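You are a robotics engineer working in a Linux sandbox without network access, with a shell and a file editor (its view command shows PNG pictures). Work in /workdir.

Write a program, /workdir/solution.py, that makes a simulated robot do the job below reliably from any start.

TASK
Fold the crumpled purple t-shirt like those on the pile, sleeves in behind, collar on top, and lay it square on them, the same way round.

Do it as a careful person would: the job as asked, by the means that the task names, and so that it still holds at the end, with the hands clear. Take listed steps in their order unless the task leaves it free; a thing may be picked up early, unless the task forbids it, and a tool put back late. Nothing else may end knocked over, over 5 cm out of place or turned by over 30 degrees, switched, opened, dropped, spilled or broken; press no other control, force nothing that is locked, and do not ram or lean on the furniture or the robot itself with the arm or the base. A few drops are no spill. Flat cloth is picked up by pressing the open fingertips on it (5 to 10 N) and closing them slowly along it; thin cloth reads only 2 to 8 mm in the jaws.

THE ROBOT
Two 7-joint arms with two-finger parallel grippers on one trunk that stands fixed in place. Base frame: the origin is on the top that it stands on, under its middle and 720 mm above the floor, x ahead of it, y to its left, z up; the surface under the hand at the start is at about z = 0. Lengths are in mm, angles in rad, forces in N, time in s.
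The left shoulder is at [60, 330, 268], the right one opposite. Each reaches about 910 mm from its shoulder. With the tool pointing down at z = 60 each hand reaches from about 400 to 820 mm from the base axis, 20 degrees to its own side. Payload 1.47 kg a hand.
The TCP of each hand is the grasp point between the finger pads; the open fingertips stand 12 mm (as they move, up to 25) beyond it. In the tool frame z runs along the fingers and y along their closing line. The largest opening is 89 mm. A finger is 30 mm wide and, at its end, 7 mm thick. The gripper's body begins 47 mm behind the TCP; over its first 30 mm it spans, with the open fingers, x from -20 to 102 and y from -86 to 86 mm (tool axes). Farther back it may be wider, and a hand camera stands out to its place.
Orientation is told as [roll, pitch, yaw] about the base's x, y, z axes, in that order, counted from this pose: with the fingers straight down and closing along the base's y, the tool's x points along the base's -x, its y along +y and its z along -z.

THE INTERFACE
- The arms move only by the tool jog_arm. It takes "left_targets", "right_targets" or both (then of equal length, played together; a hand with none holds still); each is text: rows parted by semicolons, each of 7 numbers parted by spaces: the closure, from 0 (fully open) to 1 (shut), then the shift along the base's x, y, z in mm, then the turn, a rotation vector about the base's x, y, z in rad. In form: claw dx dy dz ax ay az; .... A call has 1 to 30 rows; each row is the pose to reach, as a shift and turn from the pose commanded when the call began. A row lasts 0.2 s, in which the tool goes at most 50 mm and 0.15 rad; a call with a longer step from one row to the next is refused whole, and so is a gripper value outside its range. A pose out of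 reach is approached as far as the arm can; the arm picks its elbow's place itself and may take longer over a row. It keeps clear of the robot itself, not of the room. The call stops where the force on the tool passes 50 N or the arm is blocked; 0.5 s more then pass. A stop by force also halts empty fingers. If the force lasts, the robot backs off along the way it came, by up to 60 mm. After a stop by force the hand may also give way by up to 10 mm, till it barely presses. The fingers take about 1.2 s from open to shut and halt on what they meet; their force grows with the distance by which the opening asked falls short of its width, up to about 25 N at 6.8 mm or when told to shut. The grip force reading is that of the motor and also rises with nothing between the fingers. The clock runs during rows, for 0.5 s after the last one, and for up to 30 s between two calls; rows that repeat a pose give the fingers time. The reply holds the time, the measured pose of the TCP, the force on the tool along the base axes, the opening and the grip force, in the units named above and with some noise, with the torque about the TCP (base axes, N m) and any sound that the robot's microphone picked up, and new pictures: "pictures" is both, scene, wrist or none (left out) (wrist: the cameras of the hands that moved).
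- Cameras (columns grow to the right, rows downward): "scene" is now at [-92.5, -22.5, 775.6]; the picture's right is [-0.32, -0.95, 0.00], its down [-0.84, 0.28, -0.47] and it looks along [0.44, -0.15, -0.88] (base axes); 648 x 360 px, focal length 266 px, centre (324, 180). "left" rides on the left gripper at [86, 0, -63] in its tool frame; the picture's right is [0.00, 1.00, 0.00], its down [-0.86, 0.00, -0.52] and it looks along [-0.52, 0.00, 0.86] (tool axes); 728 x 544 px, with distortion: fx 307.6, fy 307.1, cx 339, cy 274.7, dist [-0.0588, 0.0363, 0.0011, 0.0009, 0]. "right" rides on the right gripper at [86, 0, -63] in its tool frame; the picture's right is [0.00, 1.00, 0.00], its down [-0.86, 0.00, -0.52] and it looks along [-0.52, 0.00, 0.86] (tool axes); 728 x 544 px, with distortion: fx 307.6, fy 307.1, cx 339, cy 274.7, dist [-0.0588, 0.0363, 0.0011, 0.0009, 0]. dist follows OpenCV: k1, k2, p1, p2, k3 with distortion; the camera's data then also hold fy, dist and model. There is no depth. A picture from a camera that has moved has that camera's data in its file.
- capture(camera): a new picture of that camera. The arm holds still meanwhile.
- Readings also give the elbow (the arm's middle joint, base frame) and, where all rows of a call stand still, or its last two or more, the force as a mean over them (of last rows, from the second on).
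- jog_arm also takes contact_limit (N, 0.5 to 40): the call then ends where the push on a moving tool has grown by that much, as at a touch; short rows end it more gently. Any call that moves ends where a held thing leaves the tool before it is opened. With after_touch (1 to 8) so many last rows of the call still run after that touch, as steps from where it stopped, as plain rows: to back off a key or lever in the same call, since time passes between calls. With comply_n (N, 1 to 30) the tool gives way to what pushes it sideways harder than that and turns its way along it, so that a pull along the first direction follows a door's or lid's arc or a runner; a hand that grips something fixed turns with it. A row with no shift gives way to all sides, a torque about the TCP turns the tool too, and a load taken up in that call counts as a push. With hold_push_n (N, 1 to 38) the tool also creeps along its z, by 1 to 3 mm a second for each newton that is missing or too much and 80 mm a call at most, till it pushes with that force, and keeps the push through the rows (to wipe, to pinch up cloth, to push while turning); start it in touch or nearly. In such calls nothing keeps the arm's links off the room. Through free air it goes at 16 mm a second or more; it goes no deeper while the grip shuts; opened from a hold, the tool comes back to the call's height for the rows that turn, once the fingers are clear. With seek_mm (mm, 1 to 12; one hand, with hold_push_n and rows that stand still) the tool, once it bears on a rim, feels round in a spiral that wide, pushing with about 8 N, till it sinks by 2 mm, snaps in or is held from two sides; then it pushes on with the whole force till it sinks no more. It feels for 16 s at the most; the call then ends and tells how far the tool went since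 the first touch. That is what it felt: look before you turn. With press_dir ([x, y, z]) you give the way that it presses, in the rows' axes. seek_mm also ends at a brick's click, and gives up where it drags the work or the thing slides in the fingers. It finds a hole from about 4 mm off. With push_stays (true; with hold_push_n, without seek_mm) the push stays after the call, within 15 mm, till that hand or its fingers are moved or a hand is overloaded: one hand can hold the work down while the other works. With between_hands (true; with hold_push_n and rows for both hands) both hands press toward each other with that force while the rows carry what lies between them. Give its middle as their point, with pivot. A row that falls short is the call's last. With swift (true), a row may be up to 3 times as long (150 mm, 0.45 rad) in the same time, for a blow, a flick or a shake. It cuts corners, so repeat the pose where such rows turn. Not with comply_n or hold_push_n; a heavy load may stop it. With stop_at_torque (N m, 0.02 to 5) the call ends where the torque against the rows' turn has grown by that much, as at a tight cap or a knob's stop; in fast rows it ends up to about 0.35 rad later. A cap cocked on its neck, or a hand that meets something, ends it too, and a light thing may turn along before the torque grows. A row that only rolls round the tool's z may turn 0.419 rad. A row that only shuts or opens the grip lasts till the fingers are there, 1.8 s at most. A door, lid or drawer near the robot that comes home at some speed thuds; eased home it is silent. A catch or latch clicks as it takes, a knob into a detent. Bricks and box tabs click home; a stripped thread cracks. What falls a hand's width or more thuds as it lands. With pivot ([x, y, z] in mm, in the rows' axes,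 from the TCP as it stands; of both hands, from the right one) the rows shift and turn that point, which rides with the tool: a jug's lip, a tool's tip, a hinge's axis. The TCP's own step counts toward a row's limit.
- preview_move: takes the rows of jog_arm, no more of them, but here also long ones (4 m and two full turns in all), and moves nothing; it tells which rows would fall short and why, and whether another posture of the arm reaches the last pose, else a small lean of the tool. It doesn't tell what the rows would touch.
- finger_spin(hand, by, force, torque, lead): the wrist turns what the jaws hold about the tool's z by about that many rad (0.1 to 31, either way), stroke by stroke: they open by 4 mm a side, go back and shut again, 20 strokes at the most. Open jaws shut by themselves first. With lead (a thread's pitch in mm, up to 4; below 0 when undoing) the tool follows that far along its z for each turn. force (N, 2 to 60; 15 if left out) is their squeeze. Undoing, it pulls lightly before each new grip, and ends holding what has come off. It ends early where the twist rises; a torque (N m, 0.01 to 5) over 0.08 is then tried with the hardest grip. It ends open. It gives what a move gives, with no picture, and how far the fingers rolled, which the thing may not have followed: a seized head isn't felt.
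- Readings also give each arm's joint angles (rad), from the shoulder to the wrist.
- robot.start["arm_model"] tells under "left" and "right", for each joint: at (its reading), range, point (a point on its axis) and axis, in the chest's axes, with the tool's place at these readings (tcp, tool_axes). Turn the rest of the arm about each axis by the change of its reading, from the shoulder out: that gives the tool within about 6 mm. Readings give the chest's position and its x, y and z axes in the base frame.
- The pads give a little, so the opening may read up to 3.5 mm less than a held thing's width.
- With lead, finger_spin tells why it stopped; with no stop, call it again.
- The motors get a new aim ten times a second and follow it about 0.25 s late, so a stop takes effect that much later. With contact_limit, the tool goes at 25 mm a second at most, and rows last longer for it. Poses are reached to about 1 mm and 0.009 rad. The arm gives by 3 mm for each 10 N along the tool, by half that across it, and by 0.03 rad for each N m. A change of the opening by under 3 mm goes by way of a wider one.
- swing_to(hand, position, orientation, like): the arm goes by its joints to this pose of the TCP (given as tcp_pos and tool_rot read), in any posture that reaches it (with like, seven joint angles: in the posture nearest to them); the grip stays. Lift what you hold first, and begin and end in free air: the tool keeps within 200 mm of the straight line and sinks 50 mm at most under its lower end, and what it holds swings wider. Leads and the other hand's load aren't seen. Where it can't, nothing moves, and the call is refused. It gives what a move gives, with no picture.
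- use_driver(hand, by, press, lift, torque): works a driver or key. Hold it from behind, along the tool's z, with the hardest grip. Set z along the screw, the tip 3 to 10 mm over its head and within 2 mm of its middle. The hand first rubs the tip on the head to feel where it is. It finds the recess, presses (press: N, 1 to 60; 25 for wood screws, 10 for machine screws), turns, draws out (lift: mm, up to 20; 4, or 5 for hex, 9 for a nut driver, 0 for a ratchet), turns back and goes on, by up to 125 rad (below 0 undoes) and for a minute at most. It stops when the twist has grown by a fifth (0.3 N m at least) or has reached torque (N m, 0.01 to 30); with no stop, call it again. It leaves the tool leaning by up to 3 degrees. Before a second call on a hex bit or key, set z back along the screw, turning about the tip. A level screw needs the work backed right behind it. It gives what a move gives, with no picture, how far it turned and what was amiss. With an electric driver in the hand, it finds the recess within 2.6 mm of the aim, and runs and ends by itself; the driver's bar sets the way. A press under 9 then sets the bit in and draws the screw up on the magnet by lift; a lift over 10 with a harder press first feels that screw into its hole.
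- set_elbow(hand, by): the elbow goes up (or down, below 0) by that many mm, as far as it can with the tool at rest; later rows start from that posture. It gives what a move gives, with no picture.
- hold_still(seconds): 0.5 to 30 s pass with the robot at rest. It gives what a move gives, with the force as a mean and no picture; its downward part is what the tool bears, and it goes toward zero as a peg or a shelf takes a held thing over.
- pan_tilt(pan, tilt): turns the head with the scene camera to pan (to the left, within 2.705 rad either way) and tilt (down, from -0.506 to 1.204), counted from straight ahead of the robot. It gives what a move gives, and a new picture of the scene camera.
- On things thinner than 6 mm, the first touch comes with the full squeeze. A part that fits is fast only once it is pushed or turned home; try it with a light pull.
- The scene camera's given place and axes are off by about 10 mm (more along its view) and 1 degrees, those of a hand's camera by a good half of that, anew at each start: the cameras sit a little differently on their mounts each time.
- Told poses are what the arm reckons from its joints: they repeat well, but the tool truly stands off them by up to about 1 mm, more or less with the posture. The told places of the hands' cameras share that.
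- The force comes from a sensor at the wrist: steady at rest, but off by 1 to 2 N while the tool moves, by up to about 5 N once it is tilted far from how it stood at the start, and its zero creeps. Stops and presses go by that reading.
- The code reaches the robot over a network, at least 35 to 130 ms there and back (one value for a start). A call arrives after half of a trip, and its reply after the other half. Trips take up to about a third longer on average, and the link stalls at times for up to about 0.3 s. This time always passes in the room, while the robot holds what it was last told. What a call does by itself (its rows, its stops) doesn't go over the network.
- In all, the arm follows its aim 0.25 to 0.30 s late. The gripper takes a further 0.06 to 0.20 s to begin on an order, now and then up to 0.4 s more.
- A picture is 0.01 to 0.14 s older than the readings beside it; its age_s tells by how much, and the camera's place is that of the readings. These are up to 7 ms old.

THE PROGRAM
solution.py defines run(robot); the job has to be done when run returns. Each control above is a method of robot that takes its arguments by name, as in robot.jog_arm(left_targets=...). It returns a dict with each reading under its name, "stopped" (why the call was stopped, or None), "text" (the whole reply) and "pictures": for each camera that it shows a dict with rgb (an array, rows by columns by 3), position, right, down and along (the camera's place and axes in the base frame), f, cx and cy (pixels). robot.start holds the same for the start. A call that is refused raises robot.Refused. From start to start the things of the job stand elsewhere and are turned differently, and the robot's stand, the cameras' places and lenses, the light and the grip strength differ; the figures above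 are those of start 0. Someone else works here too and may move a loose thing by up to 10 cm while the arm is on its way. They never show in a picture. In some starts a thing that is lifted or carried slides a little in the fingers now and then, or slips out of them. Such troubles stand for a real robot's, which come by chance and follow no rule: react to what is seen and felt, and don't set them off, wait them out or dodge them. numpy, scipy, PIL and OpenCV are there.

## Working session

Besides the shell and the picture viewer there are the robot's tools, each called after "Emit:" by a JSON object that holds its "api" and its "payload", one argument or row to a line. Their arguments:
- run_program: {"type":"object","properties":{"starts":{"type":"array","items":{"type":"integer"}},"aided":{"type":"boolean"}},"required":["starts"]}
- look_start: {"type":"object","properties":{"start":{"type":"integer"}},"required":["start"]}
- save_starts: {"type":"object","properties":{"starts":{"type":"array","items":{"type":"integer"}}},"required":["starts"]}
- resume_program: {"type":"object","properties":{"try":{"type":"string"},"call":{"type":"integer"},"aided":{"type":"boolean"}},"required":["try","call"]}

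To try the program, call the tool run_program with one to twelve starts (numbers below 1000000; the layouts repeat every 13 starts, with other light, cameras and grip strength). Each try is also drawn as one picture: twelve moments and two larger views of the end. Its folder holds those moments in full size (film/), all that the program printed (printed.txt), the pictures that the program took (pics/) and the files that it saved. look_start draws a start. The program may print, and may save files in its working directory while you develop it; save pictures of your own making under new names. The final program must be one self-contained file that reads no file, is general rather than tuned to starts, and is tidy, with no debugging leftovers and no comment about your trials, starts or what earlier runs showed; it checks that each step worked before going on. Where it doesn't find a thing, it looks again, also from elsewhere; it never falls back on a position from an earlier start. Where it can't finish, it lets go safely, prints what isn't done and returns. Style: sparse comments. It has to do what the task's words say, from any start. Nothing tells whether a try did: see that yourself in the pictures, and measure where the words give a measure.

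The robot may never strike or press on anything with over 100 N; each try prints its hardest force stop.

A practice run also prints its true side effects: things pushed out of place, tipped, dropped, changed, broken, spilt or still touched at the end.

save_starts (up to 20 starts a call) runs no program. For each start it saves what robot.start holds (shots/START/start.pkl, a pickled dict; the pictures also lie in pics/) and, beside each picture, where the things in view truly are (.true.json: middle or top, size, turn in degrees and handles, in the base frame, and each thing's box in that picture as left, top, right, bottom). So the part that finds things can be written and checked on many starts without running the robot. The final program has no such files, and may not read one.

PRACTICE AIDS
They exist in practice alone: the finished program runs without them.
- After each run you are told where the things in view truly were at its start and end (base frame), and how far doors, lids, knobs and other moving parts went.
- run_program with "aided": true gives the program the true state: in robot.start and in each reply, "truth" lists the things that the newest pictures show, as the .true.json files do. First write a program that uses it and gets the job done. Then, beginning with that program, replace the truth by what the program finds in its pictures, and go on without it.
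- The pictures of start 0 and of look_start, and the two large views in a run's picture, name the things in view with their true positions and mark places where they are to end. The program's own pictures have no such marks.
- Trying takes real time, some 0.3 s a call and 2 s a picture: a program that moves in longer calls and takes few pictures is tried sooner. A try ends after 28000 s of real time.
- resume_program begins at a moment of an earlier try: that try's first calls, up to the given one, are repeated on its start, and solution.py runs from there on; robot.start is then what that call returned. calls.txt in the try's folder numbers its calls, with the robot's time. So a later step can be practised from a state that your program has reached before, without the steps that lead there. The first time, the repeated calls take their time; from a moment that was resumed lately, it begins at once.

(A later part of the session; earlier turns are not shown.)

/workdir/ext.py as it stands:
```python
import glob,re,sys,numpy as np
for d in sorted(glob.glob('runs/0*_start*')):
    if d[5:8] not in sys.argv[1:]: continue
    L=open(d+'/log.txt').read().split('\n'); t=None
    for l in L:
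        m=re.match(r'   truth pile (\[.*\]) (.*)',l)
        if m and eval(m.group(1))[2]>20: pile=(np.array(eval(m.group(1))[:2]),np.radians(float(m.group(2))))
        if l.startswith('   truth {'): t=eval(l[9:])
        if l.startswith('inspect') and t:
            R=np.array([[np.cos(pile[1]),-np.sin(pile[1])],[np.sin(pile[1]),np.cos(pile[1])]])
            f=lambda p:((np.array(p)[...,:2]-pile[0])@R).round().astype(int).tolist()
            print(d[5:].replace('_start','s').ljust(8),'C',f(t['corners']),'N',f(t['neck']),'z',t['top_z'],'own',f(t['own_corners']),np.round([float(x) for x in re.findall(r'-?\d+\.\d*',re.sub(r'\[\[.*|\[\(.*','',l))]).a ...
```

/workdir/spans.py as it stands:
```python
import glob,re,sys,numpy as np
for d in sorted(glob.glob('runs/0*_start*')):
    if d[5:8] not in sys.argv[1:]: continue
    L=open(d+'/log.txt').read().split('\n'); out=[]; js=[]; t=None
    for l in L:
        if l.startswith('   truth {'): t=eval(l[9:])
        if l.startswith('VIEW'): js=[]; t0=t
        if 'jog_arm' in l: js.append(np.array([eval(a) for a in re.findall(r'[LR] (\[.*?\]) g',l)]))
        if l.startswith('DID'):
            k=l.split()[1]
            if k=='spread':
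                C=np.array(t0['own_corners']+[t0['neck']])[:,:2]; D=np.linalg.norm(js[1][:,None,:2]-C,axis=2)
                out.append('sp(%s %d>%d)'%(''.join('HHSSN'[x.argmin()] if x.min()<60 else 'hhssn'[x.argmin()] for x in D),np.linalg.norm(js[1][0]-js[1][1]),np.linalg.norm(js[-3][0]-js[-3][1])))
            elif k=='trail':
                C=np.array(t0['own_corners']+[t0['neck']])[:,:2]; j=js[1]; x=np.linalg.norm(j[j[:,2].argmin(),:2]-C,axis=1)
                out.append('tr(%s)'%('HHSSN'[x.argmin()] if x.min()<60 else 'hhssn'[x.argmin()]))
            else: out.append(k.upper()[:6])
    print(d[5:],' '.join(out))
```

Emit:
{"api": "run_program", "payload": {
  "starts": [169,175,172,185,179,192,171,176,174,177,178,181],
  "aided": true
}}

```text
start 169: the program ran to its end; ended at 408 s after 167 calls; force stops 0; side effects: none; picture: runs/031_start169/film.png
truly, at the start (base frame, mm): purple t-shirt middle [333.0, -56.0, 24.0], its own corners (two of the hem, then the upper outer ends) [[333.0, 13.0, 1.0], [332.0, -13.0, 2.0], [282.0, -81.0, 1.0], [453.0, 0.0, 1.0]], the middle of its top edge [374.0, -110.0, 2.0], 20% lying open; folded purple t-shirt middle [349.0, 256.0, 31.0], turned -179.0 degrees; folded purple t-shirt middle [352.0, 258.0, 10.0], turned 179.0 degrees
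truly, at the end (base frame, mm): purple t-shirt middle [347.0, 254.0, 52.0], its own corners (two of the hem, then the upper outer ends) [[357.0, 145.0, 43.0], [290.0, 133.0, 36.0], [380.0, 243.0, 51.0], [325.0, 227.0, 42.0]], the middle of its top edge [343.0, 137.0, 51.0], 29% lying open; folded purple t-shirt middle [352.0, 258.0, 10.0], turned 179.0 degrees

start 175: the program ran to its end; ended at 309 s after 134 calls; force stops 0; side effects: none; picture: runs/031_start175/film.png
truly, at the start (base frame, mm): purple t-shirt middle [323.0, -51.0, 24.0], its own corners (two of the hem, then the upper outer ends) [[315.0, 18.0, 1.0], [317.0, -8.0, 2.0], [276.0, -82.0, 1.0], [435.0, 20.0, 1.0]], the middle of its top edge [371.0, -99.0, 2.0], 21% lying open; folded purple t-shirt middle [349.0, 255.0, 31.0], turned -179.0 degrees; folded purple t-shirt middle [353.0, 258.0, 10.0], turned 179.0 degrees
truly, at the end (base frame, mm): purple t-shirt middle [350.0, 261.0, 52.0], its own corners (two of the hem, then the upper outer ends) [[356.0, 157.0, 43.0], [310.0, 133.0, 44.0], [381.0, 246.0, 59.0], [339.0, 251.0, 42.0]], the middle of its top edge [343.0, 145.0, 58.0], 29% lying open; folded purple t-shirt middle [353.0, 258.0, 10.0], turned 179.0 degrees

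start 172: the program ran to its end; ended at 495 s after 233 calls; force stops 0; side effects: none; picture: runs/031_start172/film.png
truly, at the start (base frame, mm): purple t-shirt middle [162.0, -144.0, 24.0], its own corners (two of the hem, then the upper outer ends) [[209.0, -94.0, 1.0], [191.0, -112.0, 2.0], [108.0, -128.0, 1.0], [287.0, -185.0, 1.0]], the middle of its top edge [155.0, -211.0, 2.0], 21% lying open; folded purple t-shirt middle [427.0, 75.0, 31.0], turned 136.0 degrees; folded purple t-shirt middle [432.0, 75.0, 10.0], turned 134.0 degrees
truly, at the end (base frame, mm): purple t-shirt middle [448.0, 81.0, 53.0], its own corners (two of the hem, then the upper outer ends) [[457.0, -40.0, 45.0], [391.0, 7.0, 43.0], [432.0, 43.0, 42.0], [436.0, 93.0, 57.0]], the middle of its top edge [363.0, -3.0, 49.0], 30% lying open

start 185: the program ran to its end; ended at 442 s after 206 calls; force stops 0; side effects: none; picture: runs/031_start185/film.png
truly, at the start (base frame, mm): purple t-shirt middle [162.0, -144.0, 24.0], its own corners (two of the hem, then the upper outer ends) [[209.0, -94.0, 1.0], [191.0, -112.0, 2.0], [108.0, -128.0, 1.0], [287.0, -185.0, 1.0]], the middle of its top edge [155.0, -211.0, 2.0], 21% lying open; folded purple t-shirt middle [427.0, 75.0, 31.0], turned 136.0 degrees; folded purple t-shirt middle [432.0, 75.0, 10.0], turned 134.0 degrees
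truly, at the end (base frame, mm): purple t-shirt middle [435.0, 82.0, 54.0], its own corners (two of the hem, then the upper outer ends) [[397.0, -30.0, 44.0], [356.0, 22.0, 43.0], [430.0, 72.0, 42.0], [404.0, 72.0, 55.0]], the middle of its top edge [361.0, 13.0, 61.0], 29% lying open

start 179: the program ran to its end; ended at 442 s after 216 calls; force stops 0; side effects: none; picture: runs/031_start179/film.png
truly, at the start (base frame, mm): purple t-shirt middle [144.0, -153.0, 24.0], its own corners (two of the hem, then the upper outer ends) [[201.0, -115.0, 1.0], [180.0, -128.0, 2.0], [95.0, -126.0, 1.0], [258.0, -221.0, 1.0]], the middle of its top edge [123.0, -218.0, 2.0], 21% lying open; folded purple t-shirt middle [427.0, 5.0, 31.0], turned 136.0 degrees; folded purple t-shirt middle [432.0, 4.0, 10.0], turned 134.0 degrees
truly, at the end (base frame, mm): purple t-shirt middle [434.0, 7.0, 54.0], its own corners (two of the hem, then the upper outer ends) [[445.0, -78.0, 55.0], [370.0, -62.0, 43.0], [414.0, -25.0, 42.0], [407.0, 9.0, 63.0]], the middle of its top edge [349.0, -76.0, 48.0], 28% lying open

start 192: the program ran to its end; ended at 768 s after 335 calls; force stops 0; side effects: none; picture: runs/031_start192/film.png
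truly, at the start (base frame, mm): purple t-shirt middle [144.0, -153.0, 24.0], its own corners (two of the hem, then the upper outer ends) [[201.0, -115.0, 1.0], [180.0, -128.0, 2.0], [95.0, -126.0, 1.0], [258.0, -221.0, 1.0]], the middle of its top edge [123.0, -218.0, 2.0], 21% lying open; folded purple t-shirt middle [427.0, 5.0, 31.0], turned 136.0 degrees; folded purple t-shirt middle [432.0, 4.0, 10.0], turned 134.0 degrees
truly, at the end (base frame, mm): purple t-shirt middle [260.0, 53.0, 15.0], its own corners (two of the hem, then the upper outer ends) [[244.0, -91.0, 1.0], [269.0, 9.0, 6.0], [270.0, 336.0, 14.0], [230.0, -135.0, 1.0]], the middle of its top edge [242.0, 117.0, 2.0], 39% lying open

start 171: the program ran to its end; ended at 295 s after 131 calls; force stops 0; side effects: none; picture: runs/031_start171/film.png
truly, at the start (base frame, mm): purple t-shirt middle [458.0, 153.0, 24.0], its own corners (two of the hem, then the upper outer ends) [[424.0, 213.0, 1.0], [436.0, 191.0, 2.0], [426.0, 107.0, 1.0], [534.0, 262.0, 1.0]], the middle of its top edge [520.0, 127.0, 2.0], 21% lying open; folded purple t-shirt middle [278.0, 427.0, 31.0], turned -134.0 degrees; folded purple t-shirt middle [279.0, 432.0, 10.0], turned -136.0 degrees
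truly, at the end (base frame, mm): purple t-shirt middle [272.0, 418.0, 54.0], its own corners (two of the hem, then the upper outer ends) [[386.0, 375.0, 43.0], [331.0, 342.0, 43.0], [289.0, 412.0, 42.0], [269.0, 386.0, 61.0]], the middle of its top edge [355.0, 329.0, 45.0], 28% lying open; folded purple t-shirt middle [282.0, 415.0, 10.0], turned -134.0 degrees

start 176: the program ran to its end; ended at 334 s after 154 calls; force stops 0; side effects: none; picture: runs/031_start176/film.png
truly, at the start (base frame, mm): purple t-shirt middle [484.0, 322.0, 24.0], its own corners (two of the hem, then the upper outer ends) [[421.0, 351.0, 1.0], [444.0, 339.0, 2.0], [485.0, 265.0, 1.0], [483.0, 454.0, 1.0]], the middle of its top edge [550.0, 337.0, 2.0], 21% lying open; folded purple t-shirt middle [278.0, 569.0, 31.0], turned -134.0 degrees; folded purple t-shirt middle [279.0, 573.0, 10.0], turned -136.0 degrees
truly, at the end (base frame, mm): purple t-shirt middle [266.0, 554.0, 52.0], its own corners (two of the hem, then the upper outer ends) [[353.0, 489.0, 43.0], [314.0, 441.0, 43.0], [309.0, 560.0, 52.0], [264.0, 524.0, 42.0]], the middle of its top edge [348.0, 465.0, 48.0], 30% lying open; folded purple t-shirt middle [266.0, 546.0, 10.0], turned -137.0 degrees

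start 174: the program ran to its end; ended at 423 s after 173 calls; force stops 0; side effects: none; picture: runs/031_start174/film.png
truly, at the start (base frame, mm): purple t-shirt middle [198.0, -144.0, 24.0], its own corners (two of the hem, then the upper outer ends) [[266.0, -131.0, 1.0], [240.0, -135.0, 2.0], [164.0, -99.0, 1.0], [276.0, -250.0, 1.0]], the middle of its top edge [153.0, -194.0, 2.0], 21% lying open; folded purple t-shirt middle [505.0, -249.0, 31.0], turned 91.0 degrees; folded purple t-shirt middle [508.0, -253.0, 10.0], turned 89.0 degrees
truly, at the end (base frame, mm): purple t-shirt middle [517.0, -248.0, 52.0], its own corners (two of the hem, then the upper outer ends) [[396.0, -301.0, 43.0], [428.0, -232.0, 46.0], [481.0, -286.0, 46.0], [528.0, -227.0, 42.0]], the middle of its top edge [398.0, -246.0, 47.0], 30% lying open; folded purple t-shirt middle [505.0, -249.0, 31.0], turned 91.0 degrees; folded purple t-shirt middle [508.0, -253.0, 10.0], turned 89.0 degrees

start 177: the program ran to its end; ended at 721 s after 283 calls; force stops 0; side effects: none; picture: runs/031_start177/film.png
truly, at the start (base frame, mm): purple t-shirt middle [308.0, -290.0, 24.0], its own corners (two of the hem, then the upper outer ends) [[345.0, -232.0, 1.0], [330.0, -253.0, 2.0], [252.0, -284.0, 1.0], [439.0, -306.0, 1.0]], the middle of its top edge [314.0, -357.0, 2.0], 20% lying open; folded purple t-shirt middle [569.0, -66.0, 31.0], turned 136.0 degrees; folded purple t-shirt middle [573.0, -67.0, 10.0], turned 134.0 degrees
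truly, at the end (base frame, mm): purple t-shirt middle [274.0, -6.0, 8.0], its own corners (two of the hem, then the upper outer ends) [[176.0, -175.0, 2.0], [179.0, 151.0, 2.0], [238.0, 185.0, 9.0], [288.0, -188.0, 1.0]], the middle of its top edge [145.0, -22.0, 4.0], 51% lying open

start 178: the program ran to its end; ended at 492 s after 219 calls; force stops 0; side effects: none; picture: runs/031_start178/film.png
truly, at the start (base frame, mm): purple t-shirt middle [494.0, 196.0, 24.0], its own corners (two of the hem, then the upper outer ends) [[428.0, 216.0, 1.0], [452.0, 207.0, 2.0], [504.0, 140.0, 1.0], [474.0, 327.0, 1.0]], the middle of its top edge [557.0, 220.0, 2.0], 21% lying open; folded purple t-shirt middle [349.0, 498.0, 31.0], turned -134.0 degrees; folded purple t-shirt middle [349.0, 503.0, 10.0], turned -136.0 degrees
truly, at the end (base frame, mm): purple t-shirt middle [330.0, 504.0, 53.0], its own corners (two of the hem, then the upper outer ends) [[489.0, 516.0, 40.0], [394.0, 472.0, 49.0], [397.0, 498.0, 43.0], [312.0, 492.0, 55.0]], the middle of its top edge [436.0, 440.0, 45.0], 30% lying open; folded purple t-shirt middle [340.0, 497.0, 31.0], turned -126.0 degrees; folded purple t-shirt middle [350.0, 494.0, 10.0], turned -128.0 degrees

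start 181: the program ran to its end; ended at 597 s after 258 calls; force stops 0; side effects: none; picture: runs/031_start181/film.png
truly, at the start (base frame, mm): purple t-shirt middle [249.0, -276.0, 24.0], its own corners (two of the hem, then the upper outer ends) [[307.0, -238.0, 1.0], [285.0, -251.0, 2.0], [200.0, -247.0, 1.0], [362.0, -344.0, 1.0]], the middle of its top edge [227.0, -339.0, 2.0], 21% lying open; folded purple t-shirt middle [555.0, -299.0, 31.0], turned 91.0 degrees; folded purple t-shirt middle [558.0, -303.0, 10.0], turned 89.0 degrees
truly, at the end (base frame, mm): purple t-shirt middle [576.0, -289.0, 54.0], its own corners (two of the hem, then the upper outer ends) [[470.0, -379.0, 48.0], [498.0, -316.0, 43.0], [565.0, -325.0, 42.0], [545.0, -272.0, 60.0]], the middle of its top edge [448.0, -282.0, 43.0], 28% lying open; folded purple t-shirt middle [564.0, -289.0, 31.0], turned 92.0 degrees; folded purple t-shirt middle [567.0, -287.0, 10.0], turned 90.0 degrees
```

```bash
cd /workdir; python spans.py 031; python ext.py 031; grep -H -vE "^(#|   truth|   >> taken|search|why|VIEW|DID|find_|face|half|side|dock|inspect|mount| \[|cpu)" runs/031_start*/log.txt | cut -c1-220
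```

```text
031_start169 tr(S) sp(SS 488>516) FLATTE FLATTE FLATTE FOLD_H FOLD_S
031_start171 tr(S) sp(SS 499>523) FOLD_H FOLD_S
031_start172 MAKE_R tr(S) sp(SS 486>512) tr(H) sp(HS 495>521) FLATTE FOLD_H FOLD_S
031_start174 tr(S) sp(SS 483>509) tr(H) sp(HS 531>545) FLATTE FOLD_H FOLD_S
031_start175 tr(S) sp(SS 484>512) FLATTE FOLD_H FOLD_S
031_start176 tr(S) sp(SS 496>518) FOLD_H FOLD_S
031_start177 tr(S) sp(HS 503>529) FLATTE tr(H) sp(SH 516>542) FLATTE FOLD_H FOLD_S tr(H) tr(S) sp(HS 508>534) FLATTE FOLD_H sp(SS 398>468) FOLD_H
031_start178 tr(S) sp(SH 498>525) tr(H) sp(HS 515>539) FLATTE FOLD_H FOLD_S
031_start179 MAKE_R tr(S) sp(HS 524>544) FLATTE FOLD_H FOLD_S
031_start181 tr(S) sp(HS 523>545) FLATTE FOLD_H FOLD_S tr(s) tr(S) sp(HS 500>528) FLATTE FOLD_H FOLD_S
031_start185 MAKE_R tr(S) sp(SS 451>481) FLATTE FOLD_H FOLD_S
031_start192 MAKE_R tr(S) sp(HS 530>544) FLATTE FOLD_H FOLD_S tr(s) tr(S) sp(SH 494>540) FLATTE FOLD_H FOLD_S tr(H) tr(S) sp(SH 440>469) tr(S)
031s169  C [[112, 129], [-86, 133], [-90, -101], [94, -117]] N [8, 119] z 89.0 own [[-6, 111], [61, 122], [-31, 14], [25, 29]] [-116, -123, 110, 133]
031s169  C [[112, 129], [-86, 133], [-90, -102], [95, -118]] N [8, 119] z 79.0 own [[-6, 111], [61, 122], [-31, 14], [25, 29]] [-114, -123, 110, 133]
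031s171  C [[73, -121], [87, 124], [-101, 115], [-92, -112]] N [8, 121] z 82.0 own [[-46, 113], [16, 94], [-6, 15], [27, 20]] [-110, -126, 104, 133]
031s171  C [[77, -124], [87, 122], [-100, 113], [-95, -116]] N [9, 119] z 78.0 own [[-46, 111], [16, 93], [-7, 14], [26, 17]] [-107, -126, 108, 126]
031s172  C [[84, -114], [111, 105], [-108, 102], [-104, -123]] N [0, 111] z 88.0 own [[-92, 71], [-12, 83], [-17, 30], [15, -9]] [-113, -126, 109, 125]
031s172  C [[86, -116], [114, 106], [-106, 104], [-104, -121]] N [2, 112] z 81.0 own [[-91, 73], [-11, 85], [-16, 31], [16, -8]] [-111, -128, 112, 125]
031s174  C [[98, -126], [100, 107], [-93, 120], [-117, -108]] N [5, 107] z 74.0 own [[-50, 110], [18, 77], [-37, 25], [22, -23]] [-114, -124, 110, 124]
031s174  C [[100, -126], [100, 107], [-93, 119], [-118, -108]] N [5, 107] z 74.0 own [[-50, 110], [18, 77], [-37, 25], [22, -23]] [-114, -124, 112, 122]
031s175  C [[96, -117], [105, 128], [-84, 122], [-108, -108]] N [7, 110] z 81.0 own [[-5, 98], [41, 121], [-32, 10], [10, 4]] [-116, -123, 112, 131]
031s175  C [[99, -117], [105, 128], [-84, 122], [-109, -108]] N [8, 110] z 72.0 own [[-5, 98], [41, 121], [-32, 10], [10, 4]] [-116, -123, 112, 131]
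031s176  C [[108, 121], [-83, 131], [-108, -98], [101, -117]] N [8, 124] z 79.0 own [[-13, 110], [49, 114], [-33, 28], [23, 21]] [-114, -120, 111, 132]
031s176  C [[105, 122], [-84, 129], [-112, -99], [102, -117]] N [5, 121] z 71.0 own [[-16, 107], [46, 114], [-35, 26], [23, 20]] [-113, -123, 112, 124]
031s177  C [[85, -129], [103, 121], [-104, 99], [-93, -116]] N [1, 123] z 78.0 own [[-55, 89], [-10, 53], [-23, 41], [23, 25]] [-113, -131, 105, 138]
031s178  C [[84, -121], [108, 117], [-103, 115], [-100, -118]] N [-9, 112] z 87.0 own [[-98, 110], [-8, 59], [-31, 47], [23, -19]] [-107, -128, 111, 131]
031s178  C [[84, -123], [106, 116], [-106, 115], [-105, -119]] N [-10, 111] z 78.0 own [[-103, 109], [-12, 58], [-34, 46], [21, -20]] [-111, -127, 110, 127]
031s179  C [[86, -113], [111, 113], [-99, 102], [-96, -110]] N [6, 119] z 87.0 own [[-63, 53], [1, 94], [-4, 36], [25, 18]] [-109, -116, 107, 125]
031s179  C [[93, -114], [111, 113], [-99, 103], [-99, -109]] N [7, 119] z 74.0 own [[-63, 54], [2, 95], [-4, 38], [24, 18]] [-108, -122, 108, 121]
031s181  C [[76, 136], [-87, 108], [-99, -111], [84, -179]] N [23, 123] z 88.0 own [[53, -125], [-49, -141], [-17, 25], [38, 1]] [-105, -178, 104, 135]
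031s181  C [[103, 107], [-97, 104], [-95, -120], [89, -120]] N [14, 117] z 95.0 own [[-84, 98], [-22, 66], [-33, 0], [20, 19]] [-107, -128, 106, 128]
031s181  C [[89, -121], [100, 108], [-95, 107], [-101, -121]] N [11, 116] z 81.0 own [[-87, 97], [-25, 67], [-36, 0], [18, 18]] [-107, -129, 107, 129]
031s185  C [[102, -96], [98, 126], [-84, 131], [-94, -104]] N [15, 95] z 87.0 own [[-39, 104], [26, 92], [3, 6], [23, 23]] [-108, -119, 115, 132]
031s185  C [[95, -104], [88, 135], [-86, 131], [-97, -105]] N [14, 98] z 79.0 own [[-41, 106], [24, 94], [3, 8], [22, 25]] [-113, -127, 112, 126]
031s192  C [[80, -177], [57, 122], [-86, 74], [-120, -106]] N [29, 101] z 87.0 own [[41, -119], [-80, -127], [17, 32], [-16, -36]] [-123, -175, 97, 120]
031s192  C [[95, 103], [-98, 77], [-112, -129], [58, -144]] N [40, 117] z 91.0 own [[-84, 62], [-45, 14], [2, 8], [-26, 8]] [-110, -148, 98, 120]
runs/031_start174/log.txt:   >> left hand out of reach, approached as far as the arm can: row 4 (row 4: the arm would meet the other arm; short by 4.0 mm and 0.0 rad)
runs/031_start177/log.txt:the shirt does not lie neatly on the pile
runs/031_start177/log.txt:Not done: the shirt is not folded
runs/031_start179/log.txt:a move was stopped: stopped in row 4 (right hand): the held thing left the tool; the commanded pose is now the measured one
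runs/031_start181/log.txt:the shirt does not lie neatly on the pile
runs/031_start185/log.txt:a pinch caught too little cloth
runs/031_start192/log.txt:the shirt does not lie neatly on the pile
runs/031_start192/log.txt:the shirt does not lie neatly on the pile
runs/031_start192/log.txt:Not done: the shirt is not folded
```

```bash
cd /workdir && cat fin.py | head -30; python fin.py v/a.png 031 169,171,172,174,175,176,178,179,181,185; python pinches.py v/b.png 031 177,181,192 flatten,fold_half,fold_sides 330 1.75; for s in 177 181 192; do echo $s; grep -E "^(half|side|inspect|face|DID)" runs/031_start$s/log.txt | cut -c1-200; done
```

```text
import sys,re,glob,json
from tools import *
# fin.py out run starts: the last pictures of the packet on the pile, in the pile's frame
out,run=sys.argv[1],sys.argv[2]; ims=[]
for k in sys.argv[3].split(','):
    d=f'runs/{run}_start{k}'; T=open(d+'/log.txt').read(); m=re.search(r'mount_errors \[\[(.*?)\]\n \[(.*?)\]\]',T)
    err=np.array([[float(x) for x in g.split()] for g in m.groups()])/[57,57,57,1,1,1]
    exec(''.join(open(f'src/{n}.py').read() for n in ('a_arm','b_see')))
    pics=sorted(glob.glob(d+'/pics/*.png')); nums=[int(p.split('/')[-1][:3]) for p in pics if 'scene' not in p]; caps=[x for x in nums if nums.count(x)==1]
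    for l in T.split('\n'):
        if '>> taken' in l: n=caps.pop(0)
        m=re.match(r'   truth pile (\[.*\]) (.*)',l)
        if m and eval(m.group(1))[2]>20: pile=(*eval(m.group(1))[:2],float(m.group(2)))
        if l.startswith('inspect'):
            f=[p for p in pics if int(p.split('/')[-1][:3])==n][-1]; pic=remounted(load(f),err[int('right' in f)])
            P=Pose(pile[:2],np.radians(pile[2]+90)); r=0.75; u=np.arange(-180,180,r); S,L=np.meshgrid(u,-u)
            uv=project(pic,join(P(S,L),55).astype(np.float32)); im=cv2.remap(pic['rgb'],uv,None,cv2.INTER_CUBIC)[:,:,::-1].copy()
            im=np.clip(im*(150/np.median(im[140:340,140:340].max(2))),0,255).astype(np.uint8)
            for sx in (-1,1):
                for sy in (-1,1): cv2.drawMarker(im,(int((180+sx*107.5)/r),int((180+sy*122)/r)),(0,255,255),0,12)
            cv2.putText(im,f's{k} {n}',(3,14),0,0.5,(0,255,255),1); ims.append(im)
cv2.imwrite(out,grid(ims,min(4,len(ims)))); print(len(ims))
21
36
177
DID trail 46.5 80.2 
DID spread 86.3 126.9 
DID flatten 134.3 170.6 
half -328.0482351152126 3.1494482057334925 6.627292428064521 0.2412394370894373 -200.09497564290763 124.31456832889982 -218.99826224528036 183.1232815181605
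face 0.2828665325267304 [-142.83  181.72] [0.02]
DID trail 182.3 219.7 
DID spread 224.5 259.2 
half -242.44807421736647 22.925372081285033 13.706469126715064 0.7273122171322317 -340.30866723402374 157.34874929774554 -396.2487925609184 160.3479212303946
face 0.4570978479728522 [-174.69   48.2 ] [0.06]
DID flatten 265.4 298.1 
half -324.8938693426712 -1.3026255990659734 1.5622831941541904 -0.03867928029084622 -150.76186245393245 174.61695019220195 -189.1363340636794 223.6415154295314
face 0.4158886969089508 [-164.19  164.04] [0.]
DID fold_half 306.2 336.9 
half -249.82355112119674 8.149191713553288 4.186251391328071 -0.004140066360396766 -165.30248978462484 170.140407365535 -203.125626501661 220.8600170032214
side -51.0 [21.32 11.77 21.19 10.8   1.25 11.22  2.86 11.21 20.76  9.76 20.77 10.37  0.67 11.2   1.21 11.14]
DID fold_sides 344.5 382.4 
inspect [-113.21 -131.  ] [104.63 137.73] [[0.75, 0.6, 0.43], [0.27, 0.63, 0.14], [0.43, 0.09, 0.14], [0.14, 0.12, 0.08]] [np.float64(0.39856638590494775)]
DID trail 397.5 436.7 
face 0.006484451001171162 [0. 0.] [0.]
face 0.0 [0. 0.] [0.51]
DID trail 444.4 485.0 
DID spread 491.7 525.2 
half -275.50020836800695 41.15487520006007 10.547488489209343 -0.9506449693969237 -114.12333248860016 409.7614742635364 -123.2317239765554 425.3763541396243
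face 0.45352145487611945 [-51.85 171.13] [0.04]
DID flatten 531.5 570.9 
half -260.8404072896692 -11.9350503148058 226.2738740786164 0.10502286967276353 -173.74433071811822 176.9804028093684 -221.82947696899052 237.79078135192646
face 0.46945238115296206 [-146.44  171.96] [0.]
DID fold_half 584.2 621.2 
half -239.65937428126642 7.524962901032427 11.368757453232277 -0.03412594817331316 -167.41862718699667 180.50943045369849 -206.76781316110944 226.07327827918087
face 0.17075658140873368 [  0.   172.68] [0.22]
face 0.03505684477294013 [0. 0.] [0.04]
DID spread 630.6 669.7 
face 0.009091339620338045 [0. 0.] [0.]
face 0.8125153888355602 [-169.7   174.96] [0.]
DID fold_half 687.4 715.7 
181
DID trail 51.7 93.6 
DID spread 102.7 139.2 
DID flatten 146.3 180.5 
half -462.8159904490066 15.536750171685346 4.008665315535154 0.07238739049973297 -177.4731424380462 158.8072005742244 -191.51555370204306 207.29628847482064
face 0.08866244012659247 [0. 0.] [0.12]
face 0.3658641265197234 [-149.31  164.47] [0.]
DID fold_half 192.9 224.0 
half -249.87873444033409 4.396689203378844 3.2718514015980844 -0.027427754018363615 -158.6218190163829 173.09255718447014 -202.09849140388528 216.6171182205537
side -51.30104732971763 [12.38 10.37 12.33  1.6  20.03 19.52 22.8  27.99 10.13 10.01  2.37  0.52 12.71 14.64 25.22 26.99]
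DID fold_sides 230.8 284.2 
inspect [-104.7  -178.08] [104.03 134.56] [[0.6, 0.42, 0.59], [0.13, 0.12, 0.09], [2.67, 1.41, 0.17], [0.17, 0.1, 0.49]] [np.float64(0.5036592554626554)]
DID trail 293.9 332.0 
DID trail 338.6 373.6 
DID spread 378.7 415.8 
DID flatten 422.4 450.8 
half -471.6441292330781 6.7318847706686125 5.541339657615197 -0.07094197831771609 -130.59027335445097 152.07991617667102 -189.35878889190954 193.8176893171499
face 0.5743601213801991 [-161.25  176.61] [0.]
DID fold_half 459.9 492.1 
half -243.96880239978802 5.164148805760684 5.435733890853726 -0.001712819769644991 -168.1550081957209 178.432279345193 -222.50058647813546 235.21576701688625
side -51.0 [12.43 10.6  12.45  0.62 20.81 20.15 22.93 27.67 10.35 10.21  2.62  0.42 13.08 15.75 25.26 27.21]
DID fold_sides 499.5 541.5 
inspect [-106.79 -128.31] [106.17 127.88] [[0.28, 0.25, 0.49], [0.03, 0.08, 0.1], [0.3, 0.26, 0.25], [0.06, 0.16, 0.08]] [np.float64(0.401411429535906)]
inspect [-107.18 -129.1 ] [107.   129.31] [[0.35, 0.23, 0.44], [0.02, 0.02, 0.1], [0.34, 0.24, 0.22], [0.02, 0.02, 0.15]] [np.float64(0.44228966444507267)]
192
DID make_room 57.7 97.7 
DID trail 104.8 140.6 
face 0.0062758929881873045 [0. 0.] [0.]
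DID spread 146.1 181.2 
half -222.03755380103593 32.36450490761195 64.78330990218915 -0.6885873650738579 -130.09861883875692 322.89436507045207 -133.20835359246823 342.0616643855886
face 0.46400094303217804 [  0.   179.95] [0.]
DID flatten 185.7 219.0 
half -260.75723472235126 8.470692013311437 52.129940848884104 -0.4245394209457789 -166.47718748585802 256.65956843174797 -166.47718748585802 269.0170743419516
face 0.4514576644409813 [-139.39  171.14] [0.]
DID fold_half 230.7 258.2 
half -240.5072164650844 8.834491522857821 2.1092953889941413 -0.12070621599278697 -140.4378071591122 191.51849513418853 -155.0785478586458 229.31159518110255
side -51.0 [20.79  9.38 20.76  9.35  4.56 11.36  6.81 11.44 22.63 12.43 22.76 11.75  1.01 11.54  2.51 11.45]
DID fold_sides 264.8 304.5 
inspect [-122.59 -175.31] [ 97.4  120.39] [[0.08, 0.12, 0.34], [0.72, 0.88, 0.04], [2.54, 1.4, 0.27], [0.48, 0.03, 0.0]] [np.float64(0.5594410817092411)]
DID trail 318.0 346.2 
half -215.4844018340957 18.13482967004249 8.136896667278961 0.9241980684930287 -101.42609402598013 96.61341077636607 -145.40563673312317 126.51978074927281
face 0.006484427993270284 [0. 0.] [0.]
DID trail 354.4 392.2 
face 0.006842500841415891 [0. 0.] [0.]
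DID spread 401.8 438.6 
DID flatten 443.4 473.8 
half -372.06983313660714 -14.679825987885208 10.97115515515091 -0.03308247260409658 -138.1466533750621 186.76896323682195 -207.42570697063 227.70617004987852
face 0.4164418794892051 [-143.9   183.35] [0.]
DID fold_half 486.3 512.6 
half -253.88154449682742 1.946920063199243 7.08619861798698 -0.07076829505705717 -149.71729562088555 183.87541002858327 -189.09075303366893 224.60420362105282
side -65.8689837145549 [21.11 11.09 20.97 10.45 10.11 12.38 12.51 12.53 22.47 12.36 22.58 11.67  9.31 11.23  1.82 10.86]
DID fold_sides 521.0 562.6 
inspect [-109.94 -148.01] [ 97.89 120.26] [[0.08, 0.15, 0.15], [0.12, 0.08, 0.12], [1.24, 0.5, 0.17], [0.46, 0.05, 0.09]] [np.float64(0.7019002362586152)]
DID trail 575.6 606.2 
half -118.65742892078816 30.78484381825768 59.745619008295414 -0.5806301795309126 -90.1428036651326 115.24756830065087 -124.8395767424365 116.25993407237455
face 0.03564543711333747 [0. 0.] [0.]
DID trail 615.7 646.4 
DID spread 651.2 684.4 
DID trail 691.6 724.2 
```

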